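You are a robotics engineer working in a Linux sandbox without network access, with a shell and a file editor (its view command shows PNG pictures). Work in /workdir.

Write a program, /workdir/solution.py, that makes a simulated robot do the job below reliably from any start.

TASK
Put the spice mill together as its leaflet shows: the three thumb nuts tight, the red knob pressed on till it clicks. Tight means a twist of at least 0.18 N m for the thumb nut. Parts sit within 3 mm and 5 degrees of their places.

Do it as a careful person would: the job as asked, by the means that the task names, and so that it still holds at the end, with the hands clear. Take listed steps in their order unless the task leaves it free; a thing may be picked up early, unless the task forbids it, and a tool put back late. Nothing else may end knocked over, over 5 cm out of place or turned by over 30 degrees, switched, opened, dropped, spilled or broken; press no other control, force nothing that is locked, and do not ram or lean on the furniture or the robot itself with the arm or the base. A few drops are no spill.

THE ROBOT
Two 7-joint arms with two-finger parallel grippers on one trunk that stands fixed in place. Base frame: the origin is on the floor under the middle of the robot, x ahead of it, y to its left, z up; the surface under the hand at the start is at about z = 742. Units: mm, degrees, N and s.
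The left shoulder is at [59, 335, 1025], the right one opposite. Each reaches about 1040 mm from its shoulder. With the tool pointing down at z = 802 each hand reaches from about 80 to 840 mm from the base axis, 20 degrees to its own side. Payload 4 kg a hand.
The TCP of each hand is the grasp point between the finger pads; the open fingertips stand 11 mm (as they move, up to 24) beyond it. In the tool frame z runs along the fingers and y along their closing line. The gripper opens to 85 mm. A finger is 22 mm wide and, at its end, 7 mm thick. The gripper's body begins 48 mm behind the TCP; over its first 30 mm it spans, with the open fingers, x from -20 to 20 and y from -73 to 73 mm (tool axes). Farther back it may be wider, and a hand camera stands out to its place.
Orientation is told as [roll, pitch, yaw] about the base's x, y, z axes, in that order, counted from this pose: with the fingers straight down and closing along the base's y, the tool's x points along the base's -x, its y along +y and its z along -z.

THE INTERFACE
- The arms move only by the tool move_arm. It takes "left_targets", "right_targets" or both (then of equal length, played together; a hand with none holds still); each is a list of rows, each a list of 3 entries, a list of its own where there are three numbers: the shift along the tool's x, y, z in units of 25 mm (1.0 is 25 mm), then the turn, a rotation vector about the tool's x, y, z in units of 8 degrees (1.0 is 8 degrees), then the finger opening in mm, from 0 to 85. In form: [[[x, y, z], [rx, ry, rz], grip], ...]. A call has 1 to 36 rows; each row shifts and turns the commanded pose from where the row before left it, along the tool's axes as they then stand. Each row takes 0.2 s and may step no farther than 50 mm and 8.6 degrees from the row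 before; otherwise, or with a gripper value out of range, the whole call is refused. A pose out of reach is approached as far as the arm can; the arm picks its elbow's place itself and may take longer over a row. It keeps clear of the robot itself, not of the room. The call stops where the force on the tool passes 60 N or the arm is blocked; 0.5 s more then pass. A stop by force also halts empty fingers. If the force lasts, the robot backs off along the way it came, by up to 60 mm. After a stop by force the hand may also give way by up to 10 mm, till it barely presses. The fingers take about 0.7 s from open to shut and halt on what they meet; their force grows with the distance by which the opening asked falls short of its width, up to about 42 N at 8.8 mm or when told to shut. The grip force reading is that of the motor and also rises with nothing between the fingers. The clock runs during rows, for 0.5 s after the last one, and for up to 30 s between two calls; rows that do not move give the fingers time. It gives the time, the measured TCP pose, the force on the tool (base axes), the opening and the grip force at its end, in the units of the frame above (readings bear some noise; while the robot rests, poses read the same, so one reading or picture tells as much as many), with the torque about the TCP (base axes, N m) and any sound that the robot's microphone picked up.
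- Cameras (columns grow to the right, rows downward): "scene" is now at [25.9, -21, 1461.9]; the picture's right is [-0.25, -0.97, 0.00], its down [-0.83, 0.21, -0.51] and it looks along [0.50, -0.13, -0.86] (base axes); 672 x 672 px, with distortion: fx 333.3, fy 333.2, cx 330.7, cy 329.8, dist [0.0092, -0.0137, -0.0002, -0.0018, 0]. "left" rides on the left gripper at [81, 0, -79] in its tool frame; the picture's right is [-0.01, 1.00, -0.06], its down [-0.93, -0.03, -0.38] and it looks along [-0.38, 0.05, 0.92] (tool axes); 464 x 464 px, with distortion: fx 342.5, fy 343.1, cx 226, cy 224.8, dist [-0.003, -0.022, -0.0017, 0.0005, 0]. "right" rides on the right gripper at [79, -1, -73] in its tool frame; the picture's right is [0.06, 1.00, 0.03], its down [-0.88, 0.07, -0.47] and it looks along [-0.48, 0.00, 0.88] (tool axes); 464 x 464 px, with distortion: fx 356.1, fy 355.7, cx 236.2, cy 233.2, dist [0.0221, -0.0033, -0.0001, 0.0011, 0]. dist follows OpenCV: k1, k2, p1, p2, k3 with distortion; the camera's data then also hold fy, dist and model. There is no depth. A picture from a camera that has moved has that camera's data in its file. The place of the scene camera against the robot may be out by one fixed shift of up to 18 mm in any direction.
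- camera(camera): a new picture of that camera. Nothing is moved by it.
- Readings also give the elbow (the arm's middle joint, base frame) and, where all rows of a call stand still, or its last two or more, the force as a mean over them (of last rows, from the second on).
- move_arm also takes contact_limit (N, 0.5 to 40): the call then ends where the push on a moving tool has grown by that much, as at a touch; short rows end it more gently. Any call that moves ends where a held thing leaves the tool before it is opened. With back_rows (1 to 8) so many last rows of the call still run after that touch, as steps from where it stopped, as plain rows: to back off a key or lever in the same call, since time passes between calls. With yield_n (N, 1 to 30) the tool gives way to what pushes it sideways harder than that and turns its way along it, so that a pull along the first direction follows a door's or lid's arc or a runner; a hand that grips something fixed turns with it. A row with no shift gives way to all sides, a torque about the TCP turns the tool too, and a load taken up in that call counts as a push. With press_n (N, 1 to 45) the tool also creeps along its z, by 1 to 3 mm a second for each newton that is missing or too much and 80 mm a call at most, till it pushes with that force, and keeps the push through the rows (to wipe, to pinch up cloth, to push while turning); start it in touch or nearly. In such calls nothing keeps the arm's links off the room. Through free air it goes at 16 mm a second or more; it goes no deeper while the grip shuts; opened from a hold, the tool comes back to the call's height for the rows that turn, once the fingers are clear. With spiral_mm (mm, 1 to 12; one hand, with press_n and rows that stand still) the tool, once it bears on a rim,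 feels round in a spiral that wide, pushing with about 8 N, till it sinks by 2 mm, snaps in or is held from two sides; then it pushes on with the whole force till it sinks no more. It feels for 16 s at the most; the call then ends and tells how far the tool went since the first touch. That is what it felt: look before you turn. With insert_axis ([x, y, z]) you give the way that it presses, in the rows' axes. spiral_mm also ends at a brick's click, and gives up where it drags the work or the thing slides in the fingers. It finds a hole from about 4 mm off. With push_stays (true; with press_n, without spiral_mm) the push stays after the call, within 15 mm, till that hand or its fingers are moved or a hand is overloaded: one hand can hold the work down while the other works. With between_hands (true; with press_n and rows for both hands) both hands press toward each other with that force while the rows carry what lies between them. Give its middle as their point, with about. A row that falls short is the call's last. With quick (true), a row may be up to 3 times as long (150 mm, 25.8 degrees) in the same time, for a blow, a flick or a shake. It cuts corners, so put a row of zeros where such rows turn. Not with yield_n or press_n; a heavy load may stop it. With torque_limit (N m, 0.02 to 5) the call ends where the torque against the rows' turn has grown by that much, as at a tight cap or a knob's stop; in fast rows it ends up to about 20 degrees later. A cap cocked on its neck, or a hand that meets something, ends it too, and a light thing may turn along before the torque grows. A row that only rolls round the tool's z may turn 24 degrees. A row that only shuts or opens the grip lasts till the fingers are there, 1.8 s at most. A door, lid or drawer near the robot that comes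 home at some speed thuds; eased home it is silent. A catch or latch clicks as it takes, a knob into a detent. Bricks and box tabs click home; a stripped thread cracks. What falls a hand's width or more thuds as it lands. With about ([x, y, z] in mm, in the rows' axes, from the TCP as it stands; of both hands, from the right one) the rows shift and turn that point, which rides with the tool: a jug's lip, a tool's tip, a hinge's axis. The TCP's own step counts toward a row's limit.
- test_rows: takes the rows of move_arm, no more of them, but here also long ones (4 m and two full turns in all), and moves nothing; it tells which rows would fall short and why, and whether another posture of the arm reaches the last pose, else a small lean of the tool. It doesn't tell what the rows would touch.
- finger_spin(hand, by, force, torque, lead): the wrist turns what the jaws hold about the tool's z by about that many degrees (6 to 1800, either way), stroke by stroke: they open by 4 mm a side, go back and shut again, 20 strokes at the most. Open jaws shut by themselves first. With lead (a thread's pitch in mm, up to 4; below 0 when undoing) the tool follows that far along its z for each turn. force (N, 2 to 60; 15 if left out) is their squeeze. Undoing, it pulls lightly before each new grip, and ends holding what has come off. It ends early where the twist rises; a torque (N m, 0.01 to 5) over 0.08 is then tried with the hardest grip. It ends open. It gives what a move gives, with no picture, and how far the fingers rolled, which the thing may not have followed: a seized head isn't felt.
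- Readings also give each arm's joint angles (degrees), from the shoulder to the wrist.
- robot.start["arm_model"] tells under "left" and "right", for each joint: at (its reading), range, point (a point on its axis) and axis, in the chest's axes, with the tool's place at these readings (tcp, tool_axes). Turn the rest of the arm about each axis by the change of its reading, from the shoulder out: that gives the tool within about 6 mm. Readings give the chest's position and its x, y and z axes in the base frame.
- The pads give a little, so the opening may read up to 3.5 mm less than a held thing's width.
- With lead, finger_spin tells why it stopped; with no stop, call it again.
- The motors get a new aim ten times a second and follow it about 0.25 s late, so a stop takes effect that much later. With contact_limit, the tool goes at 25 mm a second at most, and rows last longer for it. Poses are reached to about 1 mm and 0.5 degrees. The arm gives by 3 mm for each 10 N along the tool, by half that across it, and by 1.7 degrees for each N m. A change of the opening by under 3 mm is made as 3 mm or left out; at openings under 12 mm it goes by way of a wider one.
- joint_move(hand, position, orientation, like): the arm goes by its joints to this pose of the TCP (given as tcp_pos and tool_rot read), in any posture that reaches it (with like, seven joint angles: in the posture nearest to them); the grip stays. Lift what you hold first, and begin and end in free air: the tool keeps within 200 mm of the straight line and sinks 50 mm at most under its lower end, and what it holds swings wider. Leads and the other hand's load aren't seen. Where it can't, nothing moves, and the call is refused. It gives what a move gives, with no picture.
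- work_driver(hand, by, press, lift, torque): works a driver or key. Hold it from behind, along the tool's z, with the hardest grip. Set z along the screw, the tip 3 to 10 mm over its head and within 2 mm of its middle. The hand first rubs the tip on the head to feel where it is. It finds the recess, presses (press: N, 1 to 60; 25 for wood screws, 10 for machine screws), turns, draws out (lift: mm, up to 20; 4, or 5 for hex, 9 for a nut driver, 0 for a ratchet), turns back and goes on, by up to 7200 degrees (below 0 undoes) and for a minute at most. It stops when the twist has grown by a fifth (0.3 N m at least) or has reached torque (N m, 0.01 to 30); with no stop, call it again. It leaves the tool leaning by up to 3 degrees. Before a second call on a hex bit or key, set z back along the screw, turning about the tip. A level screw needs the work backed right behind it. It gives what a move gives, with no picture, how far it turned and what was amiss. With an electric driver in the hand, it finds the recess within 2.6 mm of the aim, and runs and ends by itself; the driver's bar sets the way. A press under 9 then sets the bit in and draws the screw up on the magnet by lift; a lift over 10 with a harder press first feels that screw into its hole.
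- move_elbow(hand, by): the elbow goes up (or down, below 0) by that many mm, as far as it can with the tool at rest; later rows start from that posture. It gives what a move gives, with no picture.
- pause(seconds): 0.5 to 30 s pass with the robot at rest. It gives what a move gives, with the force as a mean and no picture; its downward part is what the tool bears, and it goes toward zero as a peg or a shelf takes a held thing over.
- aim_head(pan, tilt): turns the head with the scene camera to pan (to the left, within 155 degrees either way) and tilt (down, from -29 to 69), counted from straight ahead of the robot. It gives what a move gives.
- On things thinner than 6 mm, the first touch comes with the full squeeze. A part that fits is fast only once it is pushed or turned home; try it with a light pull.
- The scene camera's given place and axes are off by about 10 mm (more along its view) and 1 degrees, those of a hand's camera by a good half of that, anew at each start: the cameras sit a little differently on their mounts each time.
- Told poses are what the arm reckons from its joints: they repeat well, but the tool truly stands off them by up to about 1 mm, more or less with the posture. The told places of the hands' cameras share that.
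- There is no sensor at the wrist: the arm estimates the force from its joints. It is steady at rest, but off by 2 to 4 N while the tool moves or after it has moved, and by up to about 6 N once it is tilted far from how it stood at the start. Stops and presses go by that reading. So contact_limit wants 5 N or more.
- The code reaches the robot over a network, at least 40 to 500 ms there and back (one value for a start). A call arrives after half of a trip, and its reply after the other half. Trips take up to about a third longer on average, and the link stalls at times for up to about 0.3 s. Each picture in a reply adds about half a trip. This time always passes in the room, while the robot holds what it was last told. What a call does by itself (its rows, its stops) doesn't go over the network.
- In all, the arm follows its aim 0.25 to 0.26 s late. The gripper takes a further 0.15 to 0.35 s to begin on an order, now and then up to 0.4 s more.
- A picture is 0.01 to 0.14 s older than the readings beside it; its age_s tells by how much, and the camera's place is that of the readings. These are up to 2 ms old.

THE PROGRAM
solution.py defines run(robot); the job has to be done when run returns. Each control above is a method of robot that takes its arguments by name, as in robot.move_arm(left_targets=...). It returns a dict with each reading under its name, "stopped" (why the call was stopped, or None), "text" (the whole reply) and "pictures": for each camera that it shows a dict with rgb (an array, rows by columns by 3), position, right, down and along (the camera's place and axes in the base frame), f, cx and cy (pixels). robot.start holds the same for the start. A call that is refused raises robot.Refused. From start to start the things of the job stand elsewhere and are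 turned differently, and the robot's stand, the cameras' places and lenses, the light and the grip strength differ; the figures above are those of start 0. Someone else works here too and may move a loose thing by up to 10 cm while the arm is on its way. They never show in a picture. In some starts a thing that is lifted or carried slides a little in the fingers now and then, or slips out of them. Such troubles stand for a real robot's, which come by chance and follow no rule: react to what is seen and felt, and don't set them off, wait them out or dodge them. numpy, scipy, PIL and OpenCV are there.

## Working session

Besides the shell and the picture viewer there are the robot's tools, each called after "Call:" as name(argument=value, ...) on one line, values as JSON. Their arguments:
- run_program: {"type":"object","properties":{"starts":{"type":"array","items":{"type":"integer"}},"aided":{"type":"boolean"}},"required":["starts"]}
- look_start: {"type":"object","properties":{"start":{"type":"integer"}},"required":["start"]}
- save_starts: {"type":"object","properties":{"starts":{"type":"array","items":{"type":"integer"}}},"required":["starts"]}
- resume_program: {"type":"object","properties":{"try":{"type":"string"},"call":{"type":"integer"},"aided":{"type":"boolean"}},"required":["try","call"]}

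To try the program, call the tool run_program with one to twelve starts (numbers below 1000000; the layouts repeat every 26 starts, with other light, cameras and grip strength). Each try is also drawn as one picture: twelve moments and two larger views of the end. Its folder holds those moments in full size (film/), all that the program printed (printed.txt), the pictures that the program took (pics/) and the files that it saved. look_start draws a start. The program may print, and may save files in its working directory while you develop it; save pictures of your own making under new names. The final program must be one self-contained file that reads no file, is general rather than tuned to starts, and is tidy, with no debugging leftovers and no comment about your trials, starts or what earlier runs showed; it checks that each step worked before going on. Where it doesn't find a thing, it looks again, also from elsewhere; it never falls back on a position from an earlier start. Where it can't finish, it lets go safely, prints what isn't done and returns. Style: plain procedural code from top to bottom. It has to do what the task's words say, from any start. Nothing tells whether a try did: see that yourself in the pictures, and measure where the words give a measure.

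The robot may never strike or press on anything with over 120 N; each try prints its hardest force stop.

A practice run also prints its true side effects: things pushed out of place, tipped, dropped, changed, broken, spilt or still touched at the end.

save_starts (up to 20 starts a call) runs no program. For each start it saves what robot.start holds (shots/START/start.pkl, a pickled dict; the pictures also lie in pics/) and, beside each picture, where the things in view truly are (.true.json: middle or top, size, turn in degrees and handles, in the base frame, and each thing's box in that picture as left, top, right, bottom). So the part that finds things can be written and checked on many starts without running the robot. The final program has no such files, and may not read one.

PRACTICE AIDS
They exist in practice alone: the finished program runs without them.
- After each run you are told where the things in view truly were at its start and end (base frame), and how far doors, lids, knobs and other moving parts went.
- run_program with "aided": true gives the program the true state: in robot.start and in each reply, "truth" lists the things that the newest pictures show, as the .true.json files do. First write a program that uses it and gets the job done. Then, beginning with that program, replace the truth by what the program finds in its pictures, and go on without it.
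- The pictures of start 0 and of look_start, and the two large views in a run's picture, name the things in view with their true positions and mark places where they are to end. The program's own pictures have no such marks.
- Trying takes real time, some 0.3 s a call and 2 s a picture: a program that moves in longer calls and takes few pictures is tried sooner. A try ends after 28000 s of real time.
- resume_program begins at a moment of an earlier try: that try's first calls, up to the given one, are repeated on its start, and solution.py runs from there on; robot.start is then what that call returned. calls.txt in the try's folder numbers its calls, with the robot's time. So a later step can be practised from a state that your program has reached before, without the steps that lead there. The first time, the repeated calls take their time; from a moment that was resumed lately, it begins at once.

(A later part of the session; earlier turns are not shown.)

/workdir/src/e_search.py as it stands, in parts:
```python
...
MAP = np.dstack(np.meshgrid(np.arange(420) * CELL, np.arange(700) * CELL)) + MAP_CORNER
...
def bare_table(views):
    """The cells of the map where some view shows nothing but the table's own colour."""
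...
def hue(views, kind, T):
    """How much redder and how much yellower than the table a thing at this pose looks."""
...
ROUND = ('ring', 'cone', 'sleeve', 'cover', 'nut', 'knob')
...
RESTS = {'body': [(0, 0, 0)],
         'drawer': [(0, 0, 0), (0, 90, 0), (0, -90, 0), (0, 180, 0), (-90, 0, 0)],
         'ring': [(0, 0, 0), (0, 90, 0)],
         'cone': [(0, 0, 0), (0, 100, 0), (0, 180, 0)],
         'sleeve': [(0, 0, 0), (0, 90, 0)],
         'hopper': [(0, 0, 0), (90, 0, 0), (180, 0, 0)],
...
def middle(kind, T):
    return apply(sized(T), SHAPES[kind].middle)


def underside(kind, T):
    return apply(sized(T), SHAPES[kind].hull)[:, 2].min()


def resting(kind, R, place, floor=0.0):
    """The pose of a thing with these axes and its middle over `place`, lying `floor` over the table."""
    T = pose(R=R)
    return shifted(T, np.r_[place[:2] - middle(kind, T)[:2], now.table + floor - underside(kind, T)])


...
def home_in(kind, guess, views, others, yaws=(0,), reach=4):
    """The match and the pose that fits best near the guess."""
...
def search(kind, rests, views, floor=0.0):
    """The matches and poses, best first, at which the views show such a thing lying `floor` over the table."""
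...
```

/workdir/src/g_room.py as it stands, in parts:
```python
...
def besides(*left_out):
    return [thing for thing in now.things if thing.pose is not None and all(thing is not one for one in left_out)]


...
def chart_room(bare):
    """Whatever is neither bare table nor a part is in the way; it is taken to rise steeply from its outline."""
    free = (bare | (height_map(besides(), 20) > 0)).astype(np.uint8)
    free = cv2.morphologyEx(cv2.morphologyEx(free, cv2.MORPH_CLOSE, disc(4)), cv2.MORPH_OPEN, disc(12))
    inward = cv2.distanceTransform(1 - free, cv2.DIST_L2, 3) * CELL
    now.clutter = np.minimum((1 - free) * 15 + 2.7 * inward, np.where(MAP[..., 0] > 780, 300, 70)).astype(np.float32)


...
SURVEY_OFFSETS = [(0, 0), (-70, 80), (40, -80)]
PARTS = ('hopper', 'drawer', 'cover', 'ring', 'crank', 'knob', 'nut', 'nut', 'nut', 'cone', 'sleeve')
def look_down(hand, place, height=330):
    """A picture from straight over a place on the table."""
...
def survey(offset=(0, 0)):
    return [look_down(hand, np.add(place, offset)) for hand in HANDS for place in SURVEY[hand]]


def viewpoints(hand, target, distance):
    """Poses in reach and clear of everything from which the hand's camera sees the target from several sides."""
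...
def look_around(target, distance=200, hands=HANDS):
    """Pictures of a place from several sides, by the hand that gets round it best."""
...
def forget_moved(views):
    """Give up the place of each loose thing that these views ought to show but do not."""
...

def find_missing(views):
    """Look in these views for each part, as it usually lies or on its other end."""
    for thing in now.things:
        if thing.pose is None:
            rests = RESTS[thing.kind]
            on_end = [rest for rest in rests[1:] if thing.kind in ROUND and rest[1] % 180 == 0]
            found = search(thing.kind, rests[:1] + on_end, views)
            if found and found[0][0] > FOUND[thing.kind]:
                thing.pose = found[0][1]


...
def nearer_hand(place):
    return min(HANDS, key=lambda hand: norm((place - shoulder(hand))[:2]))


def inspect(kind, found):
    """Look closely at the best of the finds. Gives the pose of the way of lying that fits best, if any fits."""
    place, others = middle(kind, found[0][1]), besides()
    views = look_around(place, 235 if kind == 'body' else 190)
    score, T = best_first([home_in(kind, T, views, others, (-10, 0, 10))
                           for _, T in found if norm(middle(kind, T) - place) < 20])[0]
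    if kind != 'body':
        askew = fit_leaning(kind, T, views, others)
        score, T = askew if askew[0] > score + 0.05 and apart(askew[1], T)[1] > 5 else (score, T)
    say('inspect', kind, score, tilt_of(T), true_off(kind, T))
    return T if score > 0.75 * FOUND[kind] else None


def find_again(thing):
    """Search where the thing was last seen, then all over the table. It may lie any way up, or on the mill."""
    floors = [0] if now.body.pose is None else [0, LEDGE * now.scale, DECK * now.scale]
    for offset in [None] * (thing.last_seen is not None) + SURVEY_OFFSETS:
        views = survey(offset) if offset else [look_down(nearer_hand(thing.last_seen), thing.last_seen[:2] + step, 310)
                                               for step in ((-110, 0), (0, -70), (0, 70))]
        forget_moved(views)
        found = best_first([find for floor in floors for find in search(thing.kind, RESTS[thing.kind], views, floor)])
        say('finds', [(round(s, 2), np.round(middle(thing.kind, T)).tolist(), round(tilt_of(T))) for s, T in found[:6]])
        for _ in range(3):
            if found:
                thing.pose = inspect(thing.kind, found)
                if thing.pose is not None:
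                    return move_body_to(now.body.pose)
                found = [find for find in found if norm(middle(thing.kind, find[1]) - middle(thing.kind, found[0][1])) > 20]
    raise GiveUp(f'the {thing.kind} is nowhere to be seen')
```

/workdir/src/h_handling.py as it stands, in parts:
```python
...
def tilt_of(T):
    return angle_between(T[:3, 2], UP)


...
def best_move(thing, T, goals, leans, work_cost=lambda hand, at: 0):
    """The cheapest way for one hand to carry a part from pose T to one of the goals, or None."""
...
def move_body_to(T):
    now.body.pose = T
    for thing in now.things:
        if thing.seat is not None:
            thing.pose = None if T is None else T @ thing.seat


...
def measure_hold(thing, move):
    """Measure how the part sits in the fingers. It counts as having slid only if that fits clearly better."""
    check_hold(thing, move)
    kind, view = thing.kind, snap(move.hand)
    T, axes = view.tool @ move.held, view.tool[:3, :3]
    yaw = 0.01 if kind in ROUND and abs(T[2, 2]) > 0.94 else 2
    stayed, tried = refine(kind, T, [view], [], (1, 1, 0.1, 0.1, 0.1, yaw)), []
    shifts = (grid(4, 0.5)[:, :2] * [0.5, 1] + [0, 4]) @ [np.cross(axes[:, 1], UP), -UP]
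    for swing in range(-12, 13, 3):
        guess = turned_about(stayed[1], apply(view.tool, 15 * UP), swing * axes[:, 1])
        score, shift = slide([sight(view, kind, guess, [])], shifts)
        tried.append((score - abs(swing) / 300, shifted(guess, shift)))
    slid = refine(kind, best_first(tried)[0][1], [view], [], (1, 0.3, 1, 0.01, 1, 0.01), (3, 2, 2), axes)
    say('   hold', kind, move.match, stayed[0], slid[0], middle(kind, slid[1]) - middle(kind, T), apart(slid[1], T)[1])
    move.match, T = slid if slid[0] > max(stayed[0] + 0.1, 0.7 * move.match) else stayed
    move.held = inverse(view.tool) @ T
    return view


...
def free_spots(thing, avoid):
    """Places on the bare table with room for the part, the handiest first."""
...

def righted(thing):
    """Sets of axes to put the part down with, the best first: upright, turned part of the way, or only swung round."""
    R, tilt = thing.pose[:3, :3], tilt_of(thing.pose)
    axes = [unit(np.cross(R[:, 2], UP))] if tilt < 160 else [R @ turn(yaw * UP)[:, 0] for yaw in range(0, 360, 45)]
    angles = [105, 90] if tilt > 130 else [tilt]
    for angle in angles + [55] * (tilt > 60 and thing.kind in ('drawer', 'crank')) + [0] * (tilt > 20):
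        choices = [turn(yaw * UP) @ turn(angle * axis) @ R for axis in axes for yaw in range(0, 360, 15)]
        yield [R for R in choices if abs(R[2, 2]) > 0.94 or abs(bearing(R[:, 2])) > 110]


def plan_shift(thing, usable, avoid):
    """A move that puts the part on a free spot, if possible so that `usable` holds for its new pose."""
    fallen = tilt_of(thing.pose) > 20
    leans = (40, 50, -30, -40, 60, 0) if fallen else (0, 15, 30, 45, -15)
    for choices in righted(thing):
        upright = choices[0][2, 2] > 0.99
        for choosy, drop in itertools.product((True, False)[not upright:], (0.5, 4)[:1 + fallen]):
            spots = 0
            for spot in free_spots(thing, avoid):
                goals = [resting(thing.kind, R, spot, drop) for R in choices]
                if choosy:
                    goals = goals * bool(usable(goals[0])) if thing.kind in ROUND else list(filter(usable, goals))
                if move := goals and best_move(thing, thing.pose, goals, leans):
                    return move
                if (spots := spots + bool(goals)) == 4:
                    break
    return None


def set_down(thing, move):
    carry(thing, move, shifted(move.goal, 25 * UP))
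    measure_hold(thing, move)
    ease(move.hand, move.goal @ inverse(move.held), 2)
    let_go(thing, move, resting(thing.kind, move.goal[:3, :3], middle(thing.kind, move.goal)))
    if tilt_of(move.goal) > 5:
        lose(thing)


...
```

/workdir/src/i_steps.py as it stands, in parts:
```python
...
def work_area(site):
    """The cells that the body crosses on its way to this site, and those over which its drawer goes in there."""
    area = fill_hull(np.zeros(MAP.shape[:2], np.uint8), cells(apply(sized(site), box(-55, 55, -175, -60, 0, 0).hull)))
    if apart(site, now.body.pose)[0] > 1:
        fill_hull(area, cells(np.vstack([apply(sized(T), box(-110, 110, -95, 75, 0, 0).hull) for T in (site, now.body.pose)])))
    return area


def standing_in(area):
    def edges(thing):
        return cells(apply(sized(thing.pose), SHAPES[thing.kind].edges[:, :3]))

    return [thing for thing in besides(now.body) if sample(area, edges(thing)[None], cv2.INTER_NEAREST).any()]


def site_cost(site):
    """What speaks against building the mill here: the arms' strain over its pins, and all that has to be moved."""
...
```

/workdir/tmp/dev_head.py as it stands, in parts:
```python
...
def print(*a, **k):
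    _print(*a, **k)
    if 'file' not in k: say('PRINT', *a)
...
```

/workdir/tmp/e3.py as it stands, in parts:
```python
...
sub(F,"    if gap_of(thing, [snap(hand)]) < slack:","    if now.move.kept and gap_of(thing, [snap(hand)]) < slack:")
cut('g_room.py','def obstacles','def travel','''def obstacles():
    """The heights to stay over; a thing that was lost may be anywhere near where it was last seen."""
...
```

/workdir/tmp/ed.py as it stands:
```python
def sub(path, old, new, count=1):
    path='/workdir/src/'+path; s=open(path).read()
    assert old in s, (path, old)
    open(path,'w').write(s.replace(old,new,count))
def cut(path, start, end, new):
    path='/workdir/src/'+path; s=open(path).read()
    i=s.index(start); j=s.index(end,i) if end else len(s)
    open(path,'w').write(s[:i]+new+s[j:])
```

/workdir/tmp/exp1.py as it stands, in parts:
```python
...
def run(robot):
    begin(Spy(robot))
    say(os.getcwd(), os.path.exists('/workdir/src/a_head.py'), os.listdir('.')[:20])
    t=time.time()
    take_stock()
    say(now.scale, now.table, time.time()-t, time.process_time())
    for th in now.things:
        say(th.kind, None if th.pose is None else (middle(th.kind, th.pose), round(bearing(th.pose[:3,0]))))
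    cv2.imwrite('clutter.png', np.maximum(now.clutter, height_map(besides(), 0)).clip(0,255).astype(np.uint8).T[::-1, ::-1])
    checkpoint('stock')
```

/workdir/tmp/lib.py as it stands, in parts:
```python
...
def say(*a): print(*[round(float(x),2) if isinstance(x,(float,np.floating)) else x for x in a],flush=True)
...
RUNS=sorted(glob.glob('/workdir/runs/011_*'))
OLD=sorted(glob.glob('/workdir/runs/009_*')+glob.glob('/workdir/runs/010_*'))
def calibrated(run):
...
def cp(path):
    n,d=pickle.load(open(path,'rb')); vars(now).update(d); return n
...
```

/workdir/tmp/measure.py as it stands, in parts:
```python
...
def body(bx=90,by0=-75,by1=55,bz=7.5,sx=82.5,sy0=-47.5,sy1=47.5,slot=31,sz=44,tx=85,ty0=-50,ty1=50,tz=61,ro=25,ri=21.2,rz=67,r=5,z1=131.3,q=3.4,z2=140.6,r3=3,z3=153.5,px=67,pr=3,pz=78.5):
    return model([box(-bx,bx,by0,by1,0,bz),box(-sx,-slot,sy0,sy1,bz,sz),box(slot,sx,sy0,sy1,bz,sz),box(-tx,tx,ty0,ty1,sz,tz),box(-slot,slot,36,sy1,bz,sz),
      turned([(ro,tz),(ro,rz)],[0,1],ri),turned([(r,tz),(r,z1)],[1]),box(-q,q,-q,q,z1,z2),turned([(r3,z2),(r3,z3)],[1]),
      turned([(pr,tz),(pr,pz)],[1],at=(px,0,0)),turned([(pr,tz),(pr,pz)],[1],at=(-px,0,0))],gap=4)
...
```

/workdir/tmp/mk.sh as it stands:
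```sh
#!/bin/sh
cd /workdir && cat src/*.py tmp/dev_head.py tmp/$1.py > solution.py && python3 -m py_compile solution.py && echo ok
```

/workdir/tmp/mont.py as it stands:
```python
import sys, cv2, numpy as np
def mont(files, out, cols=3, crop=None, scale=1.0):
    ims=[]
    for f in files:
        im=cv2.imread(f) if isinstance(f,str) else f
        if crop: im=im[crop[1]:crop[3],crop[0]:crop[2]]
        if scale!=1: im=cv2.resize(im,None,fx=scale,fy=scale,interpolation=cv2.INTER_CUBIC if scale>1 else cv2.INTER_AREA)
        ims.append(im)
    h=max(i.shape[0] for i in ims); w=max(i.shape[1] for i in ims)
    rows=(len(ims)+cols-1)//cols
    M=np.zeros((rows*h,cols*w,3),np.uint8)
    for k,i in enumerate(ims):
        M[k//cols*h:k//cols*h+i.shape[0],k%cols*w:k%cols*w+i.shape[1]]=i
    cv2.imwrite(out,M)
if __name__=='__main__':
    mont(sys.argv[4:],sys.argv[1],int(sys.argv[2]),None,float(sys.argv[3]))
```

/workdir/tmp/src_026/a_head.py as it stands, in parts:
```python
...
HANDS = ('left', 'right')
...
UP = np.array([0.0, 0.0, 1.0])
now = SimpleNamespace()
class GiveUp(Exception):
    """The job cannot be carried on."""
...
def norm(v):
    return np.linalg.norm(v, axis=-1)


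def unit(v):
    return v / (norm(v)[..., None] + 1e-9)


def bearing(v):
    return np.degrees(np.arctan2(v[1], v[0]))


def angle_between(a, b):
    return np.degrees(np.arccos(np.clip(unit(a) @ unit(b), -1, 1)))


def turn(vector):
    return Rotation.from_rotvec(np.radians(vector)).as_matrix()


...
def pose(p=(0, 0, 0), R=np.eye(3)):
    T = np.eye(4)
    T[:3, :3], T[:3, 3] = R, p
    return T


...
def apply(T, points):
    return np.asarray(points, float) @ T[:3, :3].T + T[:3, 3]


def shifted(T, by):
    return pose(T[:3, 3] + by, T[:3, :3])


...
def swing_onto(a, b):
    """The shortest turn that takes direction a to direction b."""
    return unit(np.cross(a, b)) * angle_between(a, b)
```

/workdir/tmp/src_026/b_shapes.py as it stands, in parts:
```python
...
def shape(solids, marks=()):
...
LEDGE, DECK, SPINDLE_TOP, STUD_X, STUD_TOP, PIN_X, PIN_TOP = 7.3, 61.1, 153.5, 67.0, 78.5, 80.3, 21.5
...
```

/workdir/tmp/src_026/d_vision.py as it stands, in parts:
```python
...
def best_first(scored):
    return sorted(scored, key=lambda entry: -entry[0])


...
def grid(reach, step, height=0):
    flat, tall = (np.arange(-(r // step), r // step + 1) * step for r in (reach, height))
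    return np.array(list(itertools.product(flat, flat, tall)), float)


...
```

```bash
cd /workdir && sed -i 's/stayed\[0\] + 0.1, 0.7 \* move.match/stayed[0] + 0.17, 0.7 * move.match/' src/h_handling.py && grep -n "0.17" src/h_handling.py && cat tmp/lib.py tmp/t3.py tmp/ed.py tmp/last.sh && ls runs | tail -20 && ls shots && ls runs/026_start5 | head -30; du -sh runs; df -h . | tail -1
```

```text
165:    move.match, T = slid if slid[0] > max(stayed[0] + 0.17, 0.7 * move.match) else stayed
import os
os.environ['OMP_NUM_THREADS']='1'; os.environ['OPENBLAS_NUM_THREADS']='1'
import glob, pickle, sys, time
sys.path.insert(0,'/workdir/tmp')
from mont import mont
for _f in sorted(glob.glob('/workdir/src/*.py')):
    exec(compile(open(_f).read(), _f, 'exec'))
np.set_printoptions(precision=2, suppress=True, linewidth=200)
def say(*a): print(*[round(float(x),2) if isinstance(x,(float,np.floating)) else x for x in a],flush=True)
def true_off(*a): return ""
CEN={'body':(0,-10,77),'drawer':(0,-8,17),'ring':(0,0,9),'cone':(0,0,15),'sleeve':(0,0,20),'hopper':(0,0,27.5),'cover':(0,0,9.5),'crank':(39.5,0,11),'nut':(0,0,7),'knob':(0,0,16.7)}
def load(run):
    d=pickle.load(open(run+'/data.pkl','rb'))
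    now.mount={}; V=[]; now.wood={h:[] for h in HANDS}
    for e in d['views']:
        if e['hand'] not in now.mount or e['tag']=='fingers': now.mount[e['hand']]=inverse(e['tool'])@camera_pose(e['pic'])
    now.told_mount=dict(now.mount)
    for e in d['views']:
        v=make_view(e['hand'],e['pic'],e['opening']); v.tag=e['tag']; V.append(v)
    bt=[t for t in d['truth'] if t['name'].endswith('body')][0]
    s=sum(bt['size'])/(180+130+154)
    T=[]
    for t in d['truth']:
        k=t['name'].split()[-1]
        if k in CEN:
            R=turn((0,0,t['yaw']))
            T.append(SimpleNamespace(kind=k,pose=pose(np.array(t['centre'])-s*R@CEN[k],R),centre=np.array(t['centre'])))
    return V,T,s,bt['foot_top_z'][0]
def draw(view,seens,N=None,gamma=.7):
    im=(255*(view.rgb[:,:,::-1]/255.).clip(0,1)**gamma).astype(np.uint8)
    P=np.vstack([s.pixels for s in seens])
    if N is None: M=np.array([[1.,0,0],[0,1,0]]); N=232
    else:
        lo,hi=P.min(0),P.max(0); c=(lo+hi)/2; r=(hi-lo).max()*.55+5
        M=np.array([[N/r,0,N-c[0]*N/r],[0,N/r,N-c[1]*N/r]])
    im=cv2.warpAffine(im,M,(2*N,2*N),flags=cv2.INTER_CUBIC)
    for s,col in zip(seens,[(255,255,0),(0,255,0),(255,0,255),(0,0,255)]*9):
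        for q in s.pixels@M[:,:2].T+M[:,2]: cv2.circle(im,(int(round(q[0])),int(round(q[1]))),1,col,-1)
    return im
RUNS=sorted(glob.glob('/workdir/runs/011_*'))
OLD=sorted(glob.glob('/workdir/runs/009_*')+glob.glob('/workdir/runs/010_*'))
def calibrated(run):
    V,T,s,z=load(run); now.scale=s; now.table=z
    FV=[]
    for h in HANDS:
        F=[v for v in V if v.hand==h and v.tag=='survey']+[v for v in V if v.hand==h and v.tag=='fingers'][:2]
        sc,sh=slide([sighting(v,finger_shape(v.opening),inverse(now.mount[h])) for v in (F[-3:] if len(F)>5 else F[-1:])],grid(13,1.3,18))
        m0=now.mount[h]; m=shifted(m0,-sh@F[-1].tool[:3,:3])
        x=fit([(v,finger_shape(v.opening),None) for v in F],lambda x:[inverse(moved_by(m,x))]*len(F),[5,5,5,.1,.1,.1],(5,4,3,2,2))
        now.mount[h]=moved_by(m,x); FV+=F[-4:]
    mf=dict(now.mount); now.mf=mf
    B=[v for v in V if v.tag=='body']
    b=[t for t in T if t.kind=='body'][0]; b.pose[2,3]=z
    def state(x):
        return {h:moved_by(mf[h],x[6*i:6*i+6]) for i,h in enumerate(HANDS)}, moved_by(b.pose,[*x[12:15],0,0,x[15]]), s+x[16]/100
    def placings(x):
        m,P,sc=state(x)
        return [inverse(shifted(v.tool,x[17+3*i:20+3*i])@m[v.hand])@sized(P,sc) for i,v in enumerate(B)]+[inverse(m[v.hand]) for v in FV]
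    x=fit([(v,SHAPES['body'],[]) for v in B]+[(v,finger_shape(v.opening),None) for v in FV],placings,[5,5,5,1,1,1]*2+[9,9,9,9,9]+[.3]*24,(8,6,4,3,2,2))
    now.mount,b.pose,now.scale=state(x); now.table=b.pose[2,3]
    return V,T
import json
def cp(path):
    n,d=pickle.load(open(path,'rb')); vars(now).update(d); return n
def picview(run,call,opening):
    calls=[int(l.split()[0]) for l in open(run+'/calls.txt') if 'camera' in l]
    pics=sorted((f for f in glob.glob(run+'/pics/*.png') if '/000_' not in f),key=lambda f:int(os.path.basename(f).split('_')[0]))
    f=pics[calls.index(call)]; p=json.load(open(f[:-3]+'json')); p['rgb']=cv2.imread(f)[:,:,::-1]
    return make_view(f.split('_')[-1][:-4],p,opening)
def fits(run):
    out=[]; f=open(run+'/fits.pkl','rb')
    while True:
        try: out.append(pickle.load(f))
        except EOFError: return out
from lib import *
for run in (RUNS+OLD)[int(sys.argv[1])::2]:
    V,T=calibrated(run)
    S=[v for v in V if v.tag in('survey',)]
    bare=bare_table(S)
    now.things=[SimpleNamespace(kind=k,pose=None,seat=None,last_seen=None) for k in ('body',)+PARTS]; now.body=now.things[0]
    now.carried=None; now.failed=[]
    now.body.pose=[t for t in T if t.kind=='body'][0].pose
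    out=[]
    for th in now.things[1:]:
        sc,th.pose=search(th.kind,RESTS[th.kind][:1],S,besides())
        err=min(norm((middle(th.kind,th.pose)-t.centre)[:2]) for t in T if t.kind==th.kind) if th.pose is not None else 99
        out.append('%s %.0f%s'%(th.kind[:3],100*sc,'!%.0f'%err if err>2.5 else ''))
    for k in ('nut','knob'):
        out.append('false %s %.0f'%(k,100*search(k,RESTS[k],S,besides())[0]))
    chart_room(bare)
    t0=time.time()
    sites = [shifted(now.body.pose, step) for step in grid(300, 20)]
    site = min((T for T in sites if T[0, 3] >= min(430, now.body.pose[0, 3])), key=site_cost)
    print(run[-7:],' '.join(out)); print('     body',now.body.pose[:2,3].round(),round(bearing(now.body.pose[:3,0])),'cost %.1f'%site_cost(now.body.pose),'->',(site-now.body.pose)[:2,3],'%.1f'%site_cost(site),[t.kind for t in standing_in(work_area(site))],'%.0fs'%(time.time()-t0),flush=True)
    pickle.dump((0,dict(vars(now))),open('/workdir/tmp/state_%s.pkl'%run.split('start')[-1],'wb'))

def sub(path, old, new, count=1):
    path='/workdir/src/'+path; s=open(path).read()
    assert old in s, (path, old)
    open(path,'w').write(s.replace(old,new,count))
def cut(path, start, end, new):
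    path='/workdir/src/'+path; s=open(path).read()
    i=s.index(start); j=s.index(end,i) if end else len(s)
    open(path,'w').write(s[:i]+new+s[j:])
#!/bin/sh
cd /workdir; n=$(ls runs | tail -1 | cut -c1-3); for d in runs/${n}_*; do echo "== $d"; cut -c1-${W:-260} $d/log.txt | grep -v "${V:-@@@}" | tail -${1:-100}; done
014_start2
015_start2
016_start2
017_start2
018_start2
019_start2
020_start2
021_start4
022_start4
023_start4
024_start4
025_start4
026_start0
026_start1
026_start10
026_start12
026_start3
026_start5
026_start6
026_start7
0
1
10
11
12
2
26
260
261
27
28
29
3
4
5
52
53
54
55
6
7
8
9
calls.txt
cp_01.pkl
cp_02.pkl
cp_03.pkl
cp_04.pkl
cp_05.pkl
cp_06.pkl
cp_07.pkl
cp_08.pkl
cp_09.pkl
cp_10.pkl
cp_11.pkl
cp_12.pkl
cp_13.pkl
cp_14.pkl
cp_15.pkl
cp_16.pkl
cp_17.pkl
cp_18.pkl
cp_19.pkl
f001_grasp_ring.jpg
f002_grasp_ring.jpg
f003_measure_hold_ring.jpg
f004_measure_hold_ring.jpg
f005_grasp_body.jpg
f006_grasp_body.jpg
f007_slide_body_body.jpg
f008_grasp_drawer.jpg
f009_grasp_drawer.jpg
f010_measure_hold_drawer.jpg
945M	runs
/dev/vda        252G  2.4G   79G   3% /
```

```bash
cd /workdir && cat > tmp/t3.py <<'EOF'
from lib import *
for run in (RUNS+OLD)[int(sys.argv[1])::2]:
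    V,T=calibrated(run)
    S=[v for v in V if v.tag in('survey',)]
    bare=bare_table(S)
    now.things=[SimpleNamespace(kind=k,pose=None,seat=None,last_seen=None) for k in ('body',)+PARTS]; now.body=now.things[0]
    now.carried=None; now.failed=[]; now.clutter=np.zeros(MAP.shape[:2], np.float32)
    now.body.pose=[t for t in T if t.kind=='body'][0].pose
    vp=[len(viewpoints(h,apply(now.body.pose,(0,0,70)),235)) for h in HANDS]
    t0=time.time()
    find_missing(S)
    out=[]
    for th in now.things[1:]:
        err=min(norm((middle(th.kind,th.pose)-t.centre)[:2]) for t in T if t.kind==th.kind) if th.pose is not None else 99
        if err>2.5 or (th.pose is not None and tilt_of(th.pose)>5 and th.kind!='knob'): out.append('%s!%.0f/%s'%(th.kind,err,th.pose is not None and round(tilt_of(th.pose))))
    chart_room(bare)
    t1=time.time()
    sites = [shifted(now.body.pose, step) for step in grid(300, 20)]
    site = min((T for T in sites if T[0, 3] >= min(430, now.body.pose[0, 3])), key=site_cost)
    print(run[-7:],vp,' '.join(out),'%.0fs'%(t1-t0),'body',now.body.pose[:2,3].round(),round(bearing(now.body.pose[:3,0])),'cost %.1f'%site_cost(now.body.pose),'->',(site-now.body.pose)[:2,3],'%.1f'%site_cost(site),[t.kind for t in standing_in(work_area(site))],flush=True)
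    pickle.dump((0,dict(vars(now))),open('/workdir/tmp/state_%s.pkl'%run.split('start')[-1],'wb'))
EOF
cd tmp && (python3 t3.py 0 > o0.txt 2>&1 & python3 t3.py 1 > o1.txt 2>&1; wait); cat o0.txt o1.txt
```

```text
start10 [4, 4]  14s body [ 665. -139.] 81 cost inf -> [-120.   20.] 8.3 ['drawer', 'cover']
start12 [4, 4]  13s body [ 695. -141.] -92 cost inf -> [-20. -60.] 7.5 ['crank']
start29 [4, 4]  12s body [517.  99.] 4 cost 2.0 -> [0. 0.] 2.0 ['crank']
_start1 [4, 4]  9s body [720.  97.] 2 cost inf -> [-140.    0.] 7.1 ['nut']
_start4 [4, 4]  10s body [477. -86.] -176 cost 2.0 -> [0. 0.] 2.0 ['drawer']
_start7 [4, 4]  10s body [702.  15.] 165 cost inf -> [-120.   40.] 8.7 ['drawer', 'knob']
_start9 [4, 4]  10s body [704.  34.] -98 cost inf -> [-140.   20.] 6.4 ['knob']
start11 [4, 4]  13s body [582. -31.] 176 cost 2.8 -> [0. 0.] 2.8 ['cone']
start26 [4, 4]  13s body [672. -44.] -82 cost inf -> [-80.   0.] 5.9 ['cover']
_start6 [4, 4] cone!99/False 13s body [640.  -9.] -86 cost 7.1 -> [   0. -140.] 6.7 ['hopper']
_start2 [4, 4]  10s body [485. 128.] -4 cost 0.0 -> [0. 0.] 0.0 []
_start5 [4, 4] sleeve!99/False 10s body [676. -87.] 81 cost inf -> [-140.  -20.] 6.5 ['ring']
_start8 [4, 4]  10s body [ 698. -132.] -96 cost inf -> [-40. -20.] 7.0 ['cover']
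```

```bash
cd /workdir/tmp && cat > t10.py <<'EOF'
from lib import *
print([r[-12:] for r in RUNS],[r[-12:] for r in OLD])
for n,kind in (('6','cone'),('5','sleeve')):
    run=[r for r in RUNS+OLD if r.endswith('start'+n)][0]
    V,T=calibrated(run); S=[v for v in V if v.tag in('survey',)]
    cp('state_%s.pkl'%n)
    t=[t for t in T if t.kind==kind][0]
    print(run,kind,t.centre,len(S))
    for s,P in search(kind,RESTS[kind],S)[:5]: print('   ',round(s,2),middle(kind,P),round(tilt_of(P)))
    print(home_in(kind,t.pose,S,besides())[0],hue(S,kind,t.pose))
EOF
python3 t10.py
```

```text
['/011_start10', '/011_start11', '/011_start12', '/011_start26', '/011_start29', 's/011_start6'] ['s/009_start1', 's/010_start2', 's/010_start4', 's/010_start5', 's/010_start7', 's/010_start8', 's/010_start9']
/workdir/runs/011_start6 cone [544. 211. 750.] 12
    0.4 [544.76 210.59 749.44] 0
    0.4 [544.79 210.59 749.43] 0
    0.29 [ 783.55 -662.28  749.37] 0
    0.28 [ 783.54 -662.3   749.37] 0
    0.23 [669.42 524.23 746.61] 100
0.3972773715324408 (np.float64(-0.009815379911241706), np.float64(0.01114759631895712))
/workdir/runs/010_start5 sleeve [832.  38. 768.] 8
    0.29 [ 280.84 -187.69  757.22] 90
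    0.29 [ 280.83 -187.67  757.21] 90
    0.28 [275.99   3.25 757.25] 90
    0.28 [276.02   3.26 757.25] 90
    0.23 [290.1   32.3  757.24] 90
0.0 (np.float64(-0.03712295556906042), np.float64(-0.09219048600680058))
```

```bash
cd /workdir/tmp && cat > e4.py <<'EOF'
from ed import *
cut('g_room.py','def find_again(thing):',None,'''def pick_out(thing, views):
    """Find a thing that may lie any way up, or on the mill, by close looks at what these views suggest."""
    floors = [0] if now.body.pose is None else [0, LEDGE * now.scale, DECK * now.scale]
    found = best_first([find for floor in floors for find in search(thing.kind, RESTS[thing.kind], views, floor)])
    say('finds', [(round(s, 2), np.round(middle(thing.kind, T)).tolist(), round(tilt_of(T))) for s, T in found[:6]])
    for _ in range(3):
        if found and thing.pose is None:
            thing.pose = inspect(thing.kind, found)
            found = [find for find in found if norm(middle(thing.kind, find[1]) - middle(thing.kind, found[0][1])) > 20]


def find_again(thing):
    """Search where the thing was last seen, then all over the table."""
    for offset in [None] * (thing.last_seen is not None) + SURVEY_OFFSETS:
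        views = survey(offset) if offset else [look_down(nearer_hand(thing.last_seen), thing.last_seen[:2] + step, 310)
                                               for step in ((-110, 0), (0, -70), (0, 70))]
        forget_moved(views)
        pick_out(thing, views)
        if thing.pose is not None:
            return move_body_to(now.body.pose)
    raise GiveUp(f'the {thing.kind} is nowhere to be seen')
''')
sub('g_room.py','''    find_missing(views)
    chart_room(bare)
''','''    find_missing(views)
    chart_room(bare)
    for thing in now.things:
        if thing.pose is None:
            pick_out(thing, views)
            chart_room(bare)
''')
sub('g_room.py','''    views = look_around(place, 235 if kind == 'body' else 190)
''','''    views = look_around(place, 235 if kind == 'body' else 190)
    if not views:
        return None
''')
EOF
python3 e4.py
cat > t11.py <<'EOF'
from lib import *
rng=np.random.default_rng(int(sys.argv[1]))
cases=[('nut',1),('nut',2),('sleeve',1),('ring',1),('cone',1),('cone',2),('cover',1),('cover',2),('knob',0),('knob',2),('crank',1),('crank',3),('hopper',1),('hopper',2),('drawer',1),('drawer',3),('drawer',4)]
for kind,ri in cases[int(sys.argv[1])::2]:
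  for st in ('2','11'):
    cp('state_%s.pkl'%st)
    th=[t for t in now.things if t.kind==kind][0]
    th.pose=resting(kind,turn(rng.uniform(0,360)*UP)@turn(RESTS[kind][ri]),middle(kind,th.pose))
    out=[]; t0=time.time()
    for k in range(5):
        if tilt_of(th.pose)<20: break
        m=plan_shift(th,lambda T:True,0)
        if not m: out.append('NONE'); break
        a,b=th.pose@m.grip,m.goal@m.grip
        out.append('%s lean %.0f->%.0f tilt %.0f->%.0f c%.1f drop%.1f'%(m.hand[0],angle_between(a[:3,2],-UP),angle_between(b[:3,2],-UP),tilt_of(th.pose),tilt_of(m.goal),m.cost,underside(kind,m.goal)-now.table))
        # settle into nearest rest
        R=m.goal[:3,:3]
        best=min(RESTS[kind],key=lambda r:angle_between(turn(r)[2],R[2]) if kind not in ROUND else abs(tilt_of(pose(R=turn(r)))-tilt_of(m.goal)))
        if kind in ROUND:
            R2=turn(bearing(R[:,2])*UP)@turn(best) if 20<tilt_of(m.goal)<160 else turn(best)
        else:
            R2=turn(swing_onto(R@turn(best)[2],UP))@R
        th.pose=resting(kind,R2,middle(kind,m.goal))
    print(kind,RESTS[kind][ri],st,'%.0fs'%(time.time()-t0),' | '.join(out),flush=True)
EOF
(timeout 560 python3 t11.py 0 > o0.txt 2>&1 & timeout 560 python3 t11.py 1 > o1.txt 2>&1; wait); cat o0.txt o1.txt
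```

```text
Traceback (most recent call last):
  File "/workdir/tmp/t11.py", line 12, in <module>
    m=plan_shift(th,lambda T:True,0)
  File "/workdir/src/h_handling.py", line 210, in plan_shift
    for choices in righted(thing):
                   ~~~~~~~^^^^^^^
  File "/workdir/src/h_handling.py", line 201, in righted
    for angle in angles + [55] * (tilt > 60 and thing.kind in ('drawer', 'crank')) + [0] * (tilt > 20):
                                                                                     ~~~~^~~~~~~~~~~~~
TypeError: can't multiply sequence by non-int of type 'numpy.bool'
Traceback (most recent call last):
  File "/workdir/tmp/t11.py", line 12, in <module>
    m=plan_shift(th,lambda T:True,0)
  File "/workdir/src/h_handling.py", line 210, in plan_shift
    for choices in righted(thing):
                   ~~~~~~~^^^^^^^
  File "/workdir/src/h_handling.py", line 201, in righted
    for angle in angles + [55] * (tilt > 60 and thing.kind in ('drawer', 'crank')) + [0] * (tilt > 20):
                                                                                     ~~~~^~~~~~~~~~~~~
TypeError: can't multiply sequence by non-int of type 'numpy.bool'
```

```bash
cd /workdir/tmp && python3 - <<'EOF'
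from ed import *
sub('a_head.py','return np.degrees(np.arccos(np.clip(unit(a) @ unit(b), -1, 1)))','return float(np.degrees(np.arccos(np.clip(unit(a) @ unit(b), -1, 1))))')
EOF
(timeout 560 python3 t11.py 0 > o0.txt 2>&1 & timeout 560 python3 t11.py 1 > o1.txt 2>&1; wait); cat o0.txt o1.txt
```

```text
nut (0, 180, 0) 2 1s l lean 40->65 tilt 180->75 c3.3 drop4.0 | l lean 30->60 tilt 90->0 c2.0 drop4.0
nut (0, 180, 0) 11 1s l lean 60->45 tilt 180->75 c4.4 drop4.0 | l lean 30->60 tilt 90->0 c1.5 drop4.0
sleeve (0, 90, 0) 2 1s l lean 40->40 tilt 90->90 c1.8 drop0.5 | l lean 40->50 tilt 90->0 c1.5 drop0.5
sleeve (0, 90, 0) 11 1s r lean 50->50 tilt 90->90 c5.8 drop0.5 | l lean 40->50 tilt 90->0 c2.7 drop0.5
cone (0, 100, 0) 2 0s r lean 40->60 tilt 100->0 c3.1 drop0.5
cone (0, 100, 0) 11 1s r lean 40->40 tilt 100->100 c1.1 drop0.5 | l lean 40->60 tilt 100->0 c2.0 drop0.5
cover (0, 180, 0) 2 1s r lean 50->55 tilt 180->75 c0.5 drop0.5 | r lean 60->45 tilt 146->41 c2.1 drop0.5
cover (0, 180, 0) 11 1s l lean 40->65 tilt 180->75 c2.1 drop0.5 | l lean 40->50 tilt 146->56 c0.7 drop0.5
knob (0, 80.5, 0) 2 0s l lean 40->41 tilt 81->0 c1.7 drop0.5
knob (0, 80.5, 0) 11 0s l lean 30->51 tilt 81->0 c2.9 drop0.5
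crank (90, 0, 0) 2 6s l lean 40->40 tilt 90->90 c0.1 drop0.5 | l lean 40->40 tilt 90->90 c0.1 drop0.5 | l lean 40->40 tilt 90->90 c0.1 drop0.5 | l lean 40->40 tilt 90->90 c0.1 drop0.5 | l lean 40->40 tilt 90->90 c0.1 drop0.5
crank (90, 0, 0) 11 7s l lean 40->40 tilt 90->90 c0.3 drop0.5 | l lean 40->40 tilt 90->90 c0.2 drop0.5 | l lean 40->40 tilt 90->90 c0.2 drop0.5 | l lean 40->40 tilt 90->90 c0.2 drop0.5 | l lean 40->40 tilt 90->90 c0.2 drop0.5
hopper (90, 0, 0) 2 0s r lean 40->50 tilt 90->0 c2.1 drop0.5
hopper (90, 0, 0) 11 0s r lean 40->50 tilt 90->0 c1.0 drop0.5
drawer (0, 90, 0) 2 1s l lean 0->55 tilt 90->35 c7.6 drop0.5
drawer (0, 90, 0) 11 1s l lean 0->55 tilt 90->35 c6.6 drop0.5
drawer (-90, 0, 0) 2 0s l lean 30->60 tilt 90->0 c2.2 drop0.5
drawer (-90, 0, 0) 11 0s r lean 50->40 tilt 90->0 c1.0 drop0.5
nut (0, 90, 0) 2 1s l lean 30->60 tilt 90->0 c2.6 drop4.0
nut (0, 90, 0) 11 1s r lean 30->30 tilt 90->90 c3.4 drop0.5 | l lean 40->50 tilt 90->0 c2.0 drop4.0
ring (0, 90, 0) 2 1s r lean 0->0 tilt 90->90 c3.6 drop0.5 | r lean 50->40 tilt 90->0 c1.0 drop0.5
ring (0, 90, 0) 11 1s l lean 40->40 tilt 90->90 c1.7 drop0.5 | l lean 30->60 tilt 90->0 c2.2 drop0.5
cone (0, 180, 0) 2 0s l lean 60->45 tilt 180->75 c3.9 drop0.5 | r lean 50->50 tilt 100->0 c1.7 drop0.5
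cone (0, 180, 0) 11 4s l lean 60->45 tilt 180->75 c2.9 drop0.5 | l lean 30->30 tilt 100->100 c0.6 drop0.5 | l lean 30->30 tilt 100->100 c0.6 drop0.5 | l lean 30->30 tilt 100->100 c0.6 drop0.5 | l lean 30->30 tilt 100->100 c0.6 drop0.5
cover (0, 146, 0) 2 1s l lean 40->40 tilt 146->146 c0.6 drop0.5 | l lean 40->65 tilt 146->41 c2.7 drop0.5
cover (0, 146, 0) 11 1s l lean 0->0 tilt 146->146 c2.6 drop0.5 | r lean 60->45 tilt 146->41 c4.1 drop0.5
knob (0, 180, 0) 2 1s l lean 60->45 tilt 180->75 c45.9 drop4.0 | l lean 40->41 tilt 81->0 c0.6 drop0.5
knob (0, 180, 0) 11 0s l lean 40->65 tilt 180->75 c2.0 drop0.5 | l lean 40->41 tilt 81->0 c0.6 drop0.5
crank (179.6, 0, 11.9) 2 0s l lean 40->65 tilt 172->83 c2.9 drop0.5
crank (179.6, 0, 11.9) 11 0s l lean 60->45 tilt 172->67 c3.9 drop0.5
hopper (180, 0, 0) 2 0s r lean 40->65 tilt 180->75 c2.0 drop0.5
hopper (180, 0, 0) 11 0s r lean 60->62 tilt 180->75 c7.5 drop0.5
drawer (0, 180, 0) 2 1s r lean 60->62 tilt 180->75 c6.0 drop0.5 | l lean 30->60 tilt 90->35 c6.5 drop0.5
drawer (0, 180, 0) 11 0s l lean 40->65 tilt 180->75 c0.8 drop0.5
```

```bash
cd /workdir/tmp && python3 - <<'EOF'
from ed import *
sub('h_handling.py',"abs(bearing(R[:, 2])) > 110]","abs(bearing(R[:, 2])) > (110 if angle else 150)]")
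sub('h_handling.py',"(0.5, 4)[:1 + fallen]","(0.5, 4, 10) if fallen else (0.5,)")
EOF
sed -i 's/for st in (.2.,.11.)/for st in ("29","11","10")/' t11.py
(timeout 560 python3 t11.py 0 > o0.txt 2>&1 & timeout 560 python3 t11.py 1 > o1.txt 2>&1; wait); cat o0.txt o1.txt | grep -E "NONE|\|.*\||drop10|Err|crank"
```

```text
cover (0, 180, 0) 29 3s l lean 60->62 tilt 180->75 c6.3 drop10.0 | l lean 50->40 tilt 146->56 c2.8 drop0.5
knob (0, 80.5, 0) 29 1s NONE
crank (90, 0, 0) 29 12s r lean 0->0 tilt 90->90 c1.7 drop0.5 | r lean 30->30 tilt 90->90 c0.6 drop0.5 | r lean 30->30 tilt 90->90 c0.6 drop0.5 | r lean 30->30 tilt 90->90 c0.6 drop0.5 | r lean 30->30 tilt 90->90 c0.6 drop0.5
crank (90, 0, 0) 11 13s r lean 30->30 tilt 90->90 c0.6 drop0.5 | r lean 30->30 tilt 90->90 c0.6 drop0.5 | r lean 30->30 tilt 90->90 c0.6 drop0.5 | r lean 30->30 tilt 90->90 c0.6 drop0.5 | r lean 30->30 tilt 90->90 c0.6 drop0.5
crank (90, 0, 0) 10 11s r lean 30->30 tilt 90->90 c0.8 drop0.5 | r lean 30->30 tilt 90->90 c0.6 drop0.5 | r lean 30->30 tilt 90->90 c0.6 drop0.5 | r lean 30->30 tilt 90->90 c0.6 drop0.5 | r lean 30->30 tilt 90->90 c0.6 drop0.5
nut (0, 90, 0) 11 1s NONE
cover (0, 146, 0) 29 1s NONE
cover (0, 146, 0) 11 1s r lean 40->65 tilt 146->41 c3.2 drop10.0
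knob (0, 180, 0) 29 27s l lean 40->40 tilt 180->180 c0.2 drop0.5 | l lean 40->40 tilt 180->180 c0.3 drop0.5 | l lean 40->40 tilt 180->180 c0.3 drop0.5 | l lean 40->40 tilt 180->180 c0.3 drop0.5 | l lean 40->40 tilt 180->180 c0.3 drop0.5
crank (179.6, 0, 11.9) 29 0s r lean 60->45 tilt 172->67 c4.4 drop0.5
crank (179.6, 0, 11.9) 11 1s r lean 40->65 tilt 172->67 c3.5 drop10.0
crank (179.6, 0, 11.9) 10 0s r lean 40->65 tilt 172->83 c6.5 drop0.5
```

```bash
cd /workdir/tmp && python3 - <<'EOF'
from ed import *
sub('h_handling.py',"[55] * (tilt > 60","[55, 40] * (tilt > 60")
sub('h_handling.py',"if (spots := spots + bool(goals)) == 4:","if (spots := spots + bool(goals)) == 8:")
EOF
(timeout 560 python3 t11.py 0 > o0.txt 2>&1 & timeout 560 python3 t11.py 1 > o1.txt 2>&1; wait); cat o0.txt o1.txt | grep -E "NONE|\|.*\||drop10|Err|crank"
```

```text
knob (0, 80.5, 0) 29 3s NONE
crank (90, 0, 0) 29 33s r lean 0->40 tilt 90->50 c5.4 drop10.0 | r lean 30->48 tilt 90->50 c4.5 drop10.0 | r lean 30->48 tilt 90->50 c4.5 drop10.0 | r lean 30->48 tilt 90->50 c4.5 drop10.0 | r lean 30->48 tilt 90->50 c4.5 drop10.0
crank (90, 0, 0) 11 28s r lean 30->48 tilt 90->50 c4.5 drop10.0 | r lean 30->48 tilt 90->50 c4.5 drop10.0 | r lean 30->48 tilt 90->50 c4.5 drop10.0 | r lean 30->48 tilt 90->50 c4.5 drop10.0 | r lean 30->48 tilt 90->50 c4.5 drop10.0
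crank (90, 0, 0) 10 27s r lean 30->48 tilt 90->50 c4.6 drop10.0 | r lean 30->48 tilt 90->50 c4.5 drop10.0 | r lean 30->48 tilt 90->50 c4.5 drop10.0 | r lean 30->48 tilt 90->50 c4.5 drop10.0 | r lean 30->48 tilt 90->50 c4.5 drop10.0
cover (0, 146, 0) 11 1s r lean 40->65 tilt 146->41 c3.2 drop10.0
knob (0, 180, 0) 29 9s l lean 60->45 tilt 180->75 c3.6 drop4.0 | l lean 0->0 tilt 81->81 c1.5 drop0.5 | l lean 0->0 tilt 81->81 c1.5 drop0.5 | l lean 0->0 tilt 81->81 c1.5 drop0.5 | l lean 0->0 tilt 81->81 c1.5 drop0.5
crank (179.6, 0, 11.9) 29 0s r lean 60->45 tilt 172->67 c4.4 drop0.5
crank (179.6, 0, 11.9) 11 1s r lean 40->65 tilt 172->67 c3.5 drop10.0
crank (179.6, 0, 11.9) 10 0s r lean 40->65 tilt 172->83 c6.5 drop0.5
```

```bash
cd /workdir/tmp && python3 - <<'EOF'
from ed import *
cut('h_handling.py','def righted(thing):','def set_down(','''def righted(kind, T):
    """Sets of axes to put a part down with, the best first: upright, turned part of the way, or only swung round."""
    R, tilt = T[:3, :3], tilt_of(T)
    axes = [unit(np.cross(R[:, 2], UP))] if tilt < 160 else [R @ turn(yaw * UP)[:, 0] for yaw in range(0, 360, 45)]
    angles = [105, 90] if tilt > 130 else [tilt]
    for angle in angles + [55, 40] * (tilt > 60 and kind in ('drawer', 'crank')) + [0] * (tilt > 20):
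        choices = [turn(yaw * UP) @ turn(angle * axis) @ R for axis in axes for yaw in range(0, 360, 15)]
        yield [R for R in choices if abs(R[2, 2]) > 0.94 or abs(bearing(R[:, 2])) > (110 if angle else 150)]


def plan_shift(thing, usable, avoid):
    """A move to a free spot, if possible one where the part can be righted or, once upright, `usable` holds."""
    def promising(T):
        if tilt_of(T) < 5:
            return usable(T)
        return best_move(thing, T, [resting(kind, R, middle(kind, T), 4) for R in next(righted(kind, T))], leans)

    kind, fallen = thing.kind, tilt_of(thing.pose) > 20
    leans, drops = ((40, 50, -30, -40, 60, 0), (0.5, 4, 10)) if fallen else ((0, 15, 30, 45, -15), (0.5,))
    for choices, choosy, drop in itertools.product(righted(kind, thing.pose), (True, False), drops):
        spots = 0
        for spot in free_spots(thing, avoid):
            goals = [resting(kind, R, spot, drop) for R in choices]
            if choosy and kind not in ROUND and tilt_of(goals[0]) < 5:
                goals = list(filter(usable, goals))
            move = goals and best_move(thing, thing.pose, goals, leans)
            if move and (not choosy or promising(move.goal)):
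                return move
            if (spots := spots + (move is None)) == 8:
                break
    return None


''')
EOF
(timeout 560 python3 t11.py 0 > o0.txt 2>&1 & timeout 560 python3 t11.py 1 > o1.txt 2>&1; wait); cat o0.txt o1.txt | grep -E "NONE|\|.*\||drop10|Err|crank" | cut -c1-200
```

```text
knob (0, 80.5, 0) 29 4s NONE
crank (90, 0, 0) 29 105s r lean 0->40 tilt 90->50 c5.4 drop10.0 | r lean 30->48 tilt 90->50 c4.5 drop10.0 | r lean 30->48 tilt 90->50 c4.5 drop10.0 | r lean 30->48 tilt 90->50 c4.5 drop10.0 | r lean 3
crank (90, 0, 0) 11 95s r lean 30->48 tilt 90->50 c4.5 drop10.0 | r lean 30->48 tilt 90->50 c4.5 drop10.0 | r lean 30->48 tilt 90->50 c4.5 drop10.0 | r lean 30->48 tilt 90->50 c4.5 drop10.0 | r lean 3
crank (90, 0, 0) 10 100s r lean 30->48 tilt 90->50 c4.6 drop10.0 | r lean 30->48 tilt 90->50 c4.5 drop10.0 | r lean 30->48 tilt 90->50 c4.5 drop10.0 | r lean 30->48 tilt 90->50 c4.5 drop10.0 | r lean 
cover (0, 146, 0) 11 1s r lean 40->65 tilt 146->41 c3.2 drop10.0
knob (0, 180, 0) 29 4s l lean 60->45 tilt 180->75 c3.6 drop4.0 | l lean 30->30 tilt 81->81 c0.7 drop0.5 | r lean 40->41 tilt 81->0 c0.5 drop0.5
crank (179.6, 0, 11.9) 29 0s r lean 60->45 tilt 172->67 c4.4 drop0.5
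crank (179.6, 0, 11.9) 11 1s r lean 40->65 tilt 172->67 c3.5 drop10.0
crank (179.6, 0, 11.9) 10 10s r lean 40->65 tilt 172->67 c5.4 drop10.0
```

```bash
cd /workdir/tmp && python3 - <<'EOF'
from ed import *
sub('h_handling.py',"for choices, choosy, drop in itertools.product(righted(kind, thing.pose), (True, False), drops):","for choices, drop, choosy in itertools.product(righted(kind, thing.pose), drops, (True, False)):")
EOF
cd .. && sh tmp/mk.sh full && python3 -m pyflakes solution.py 2>/dev/null | head
```

```text
ok
```

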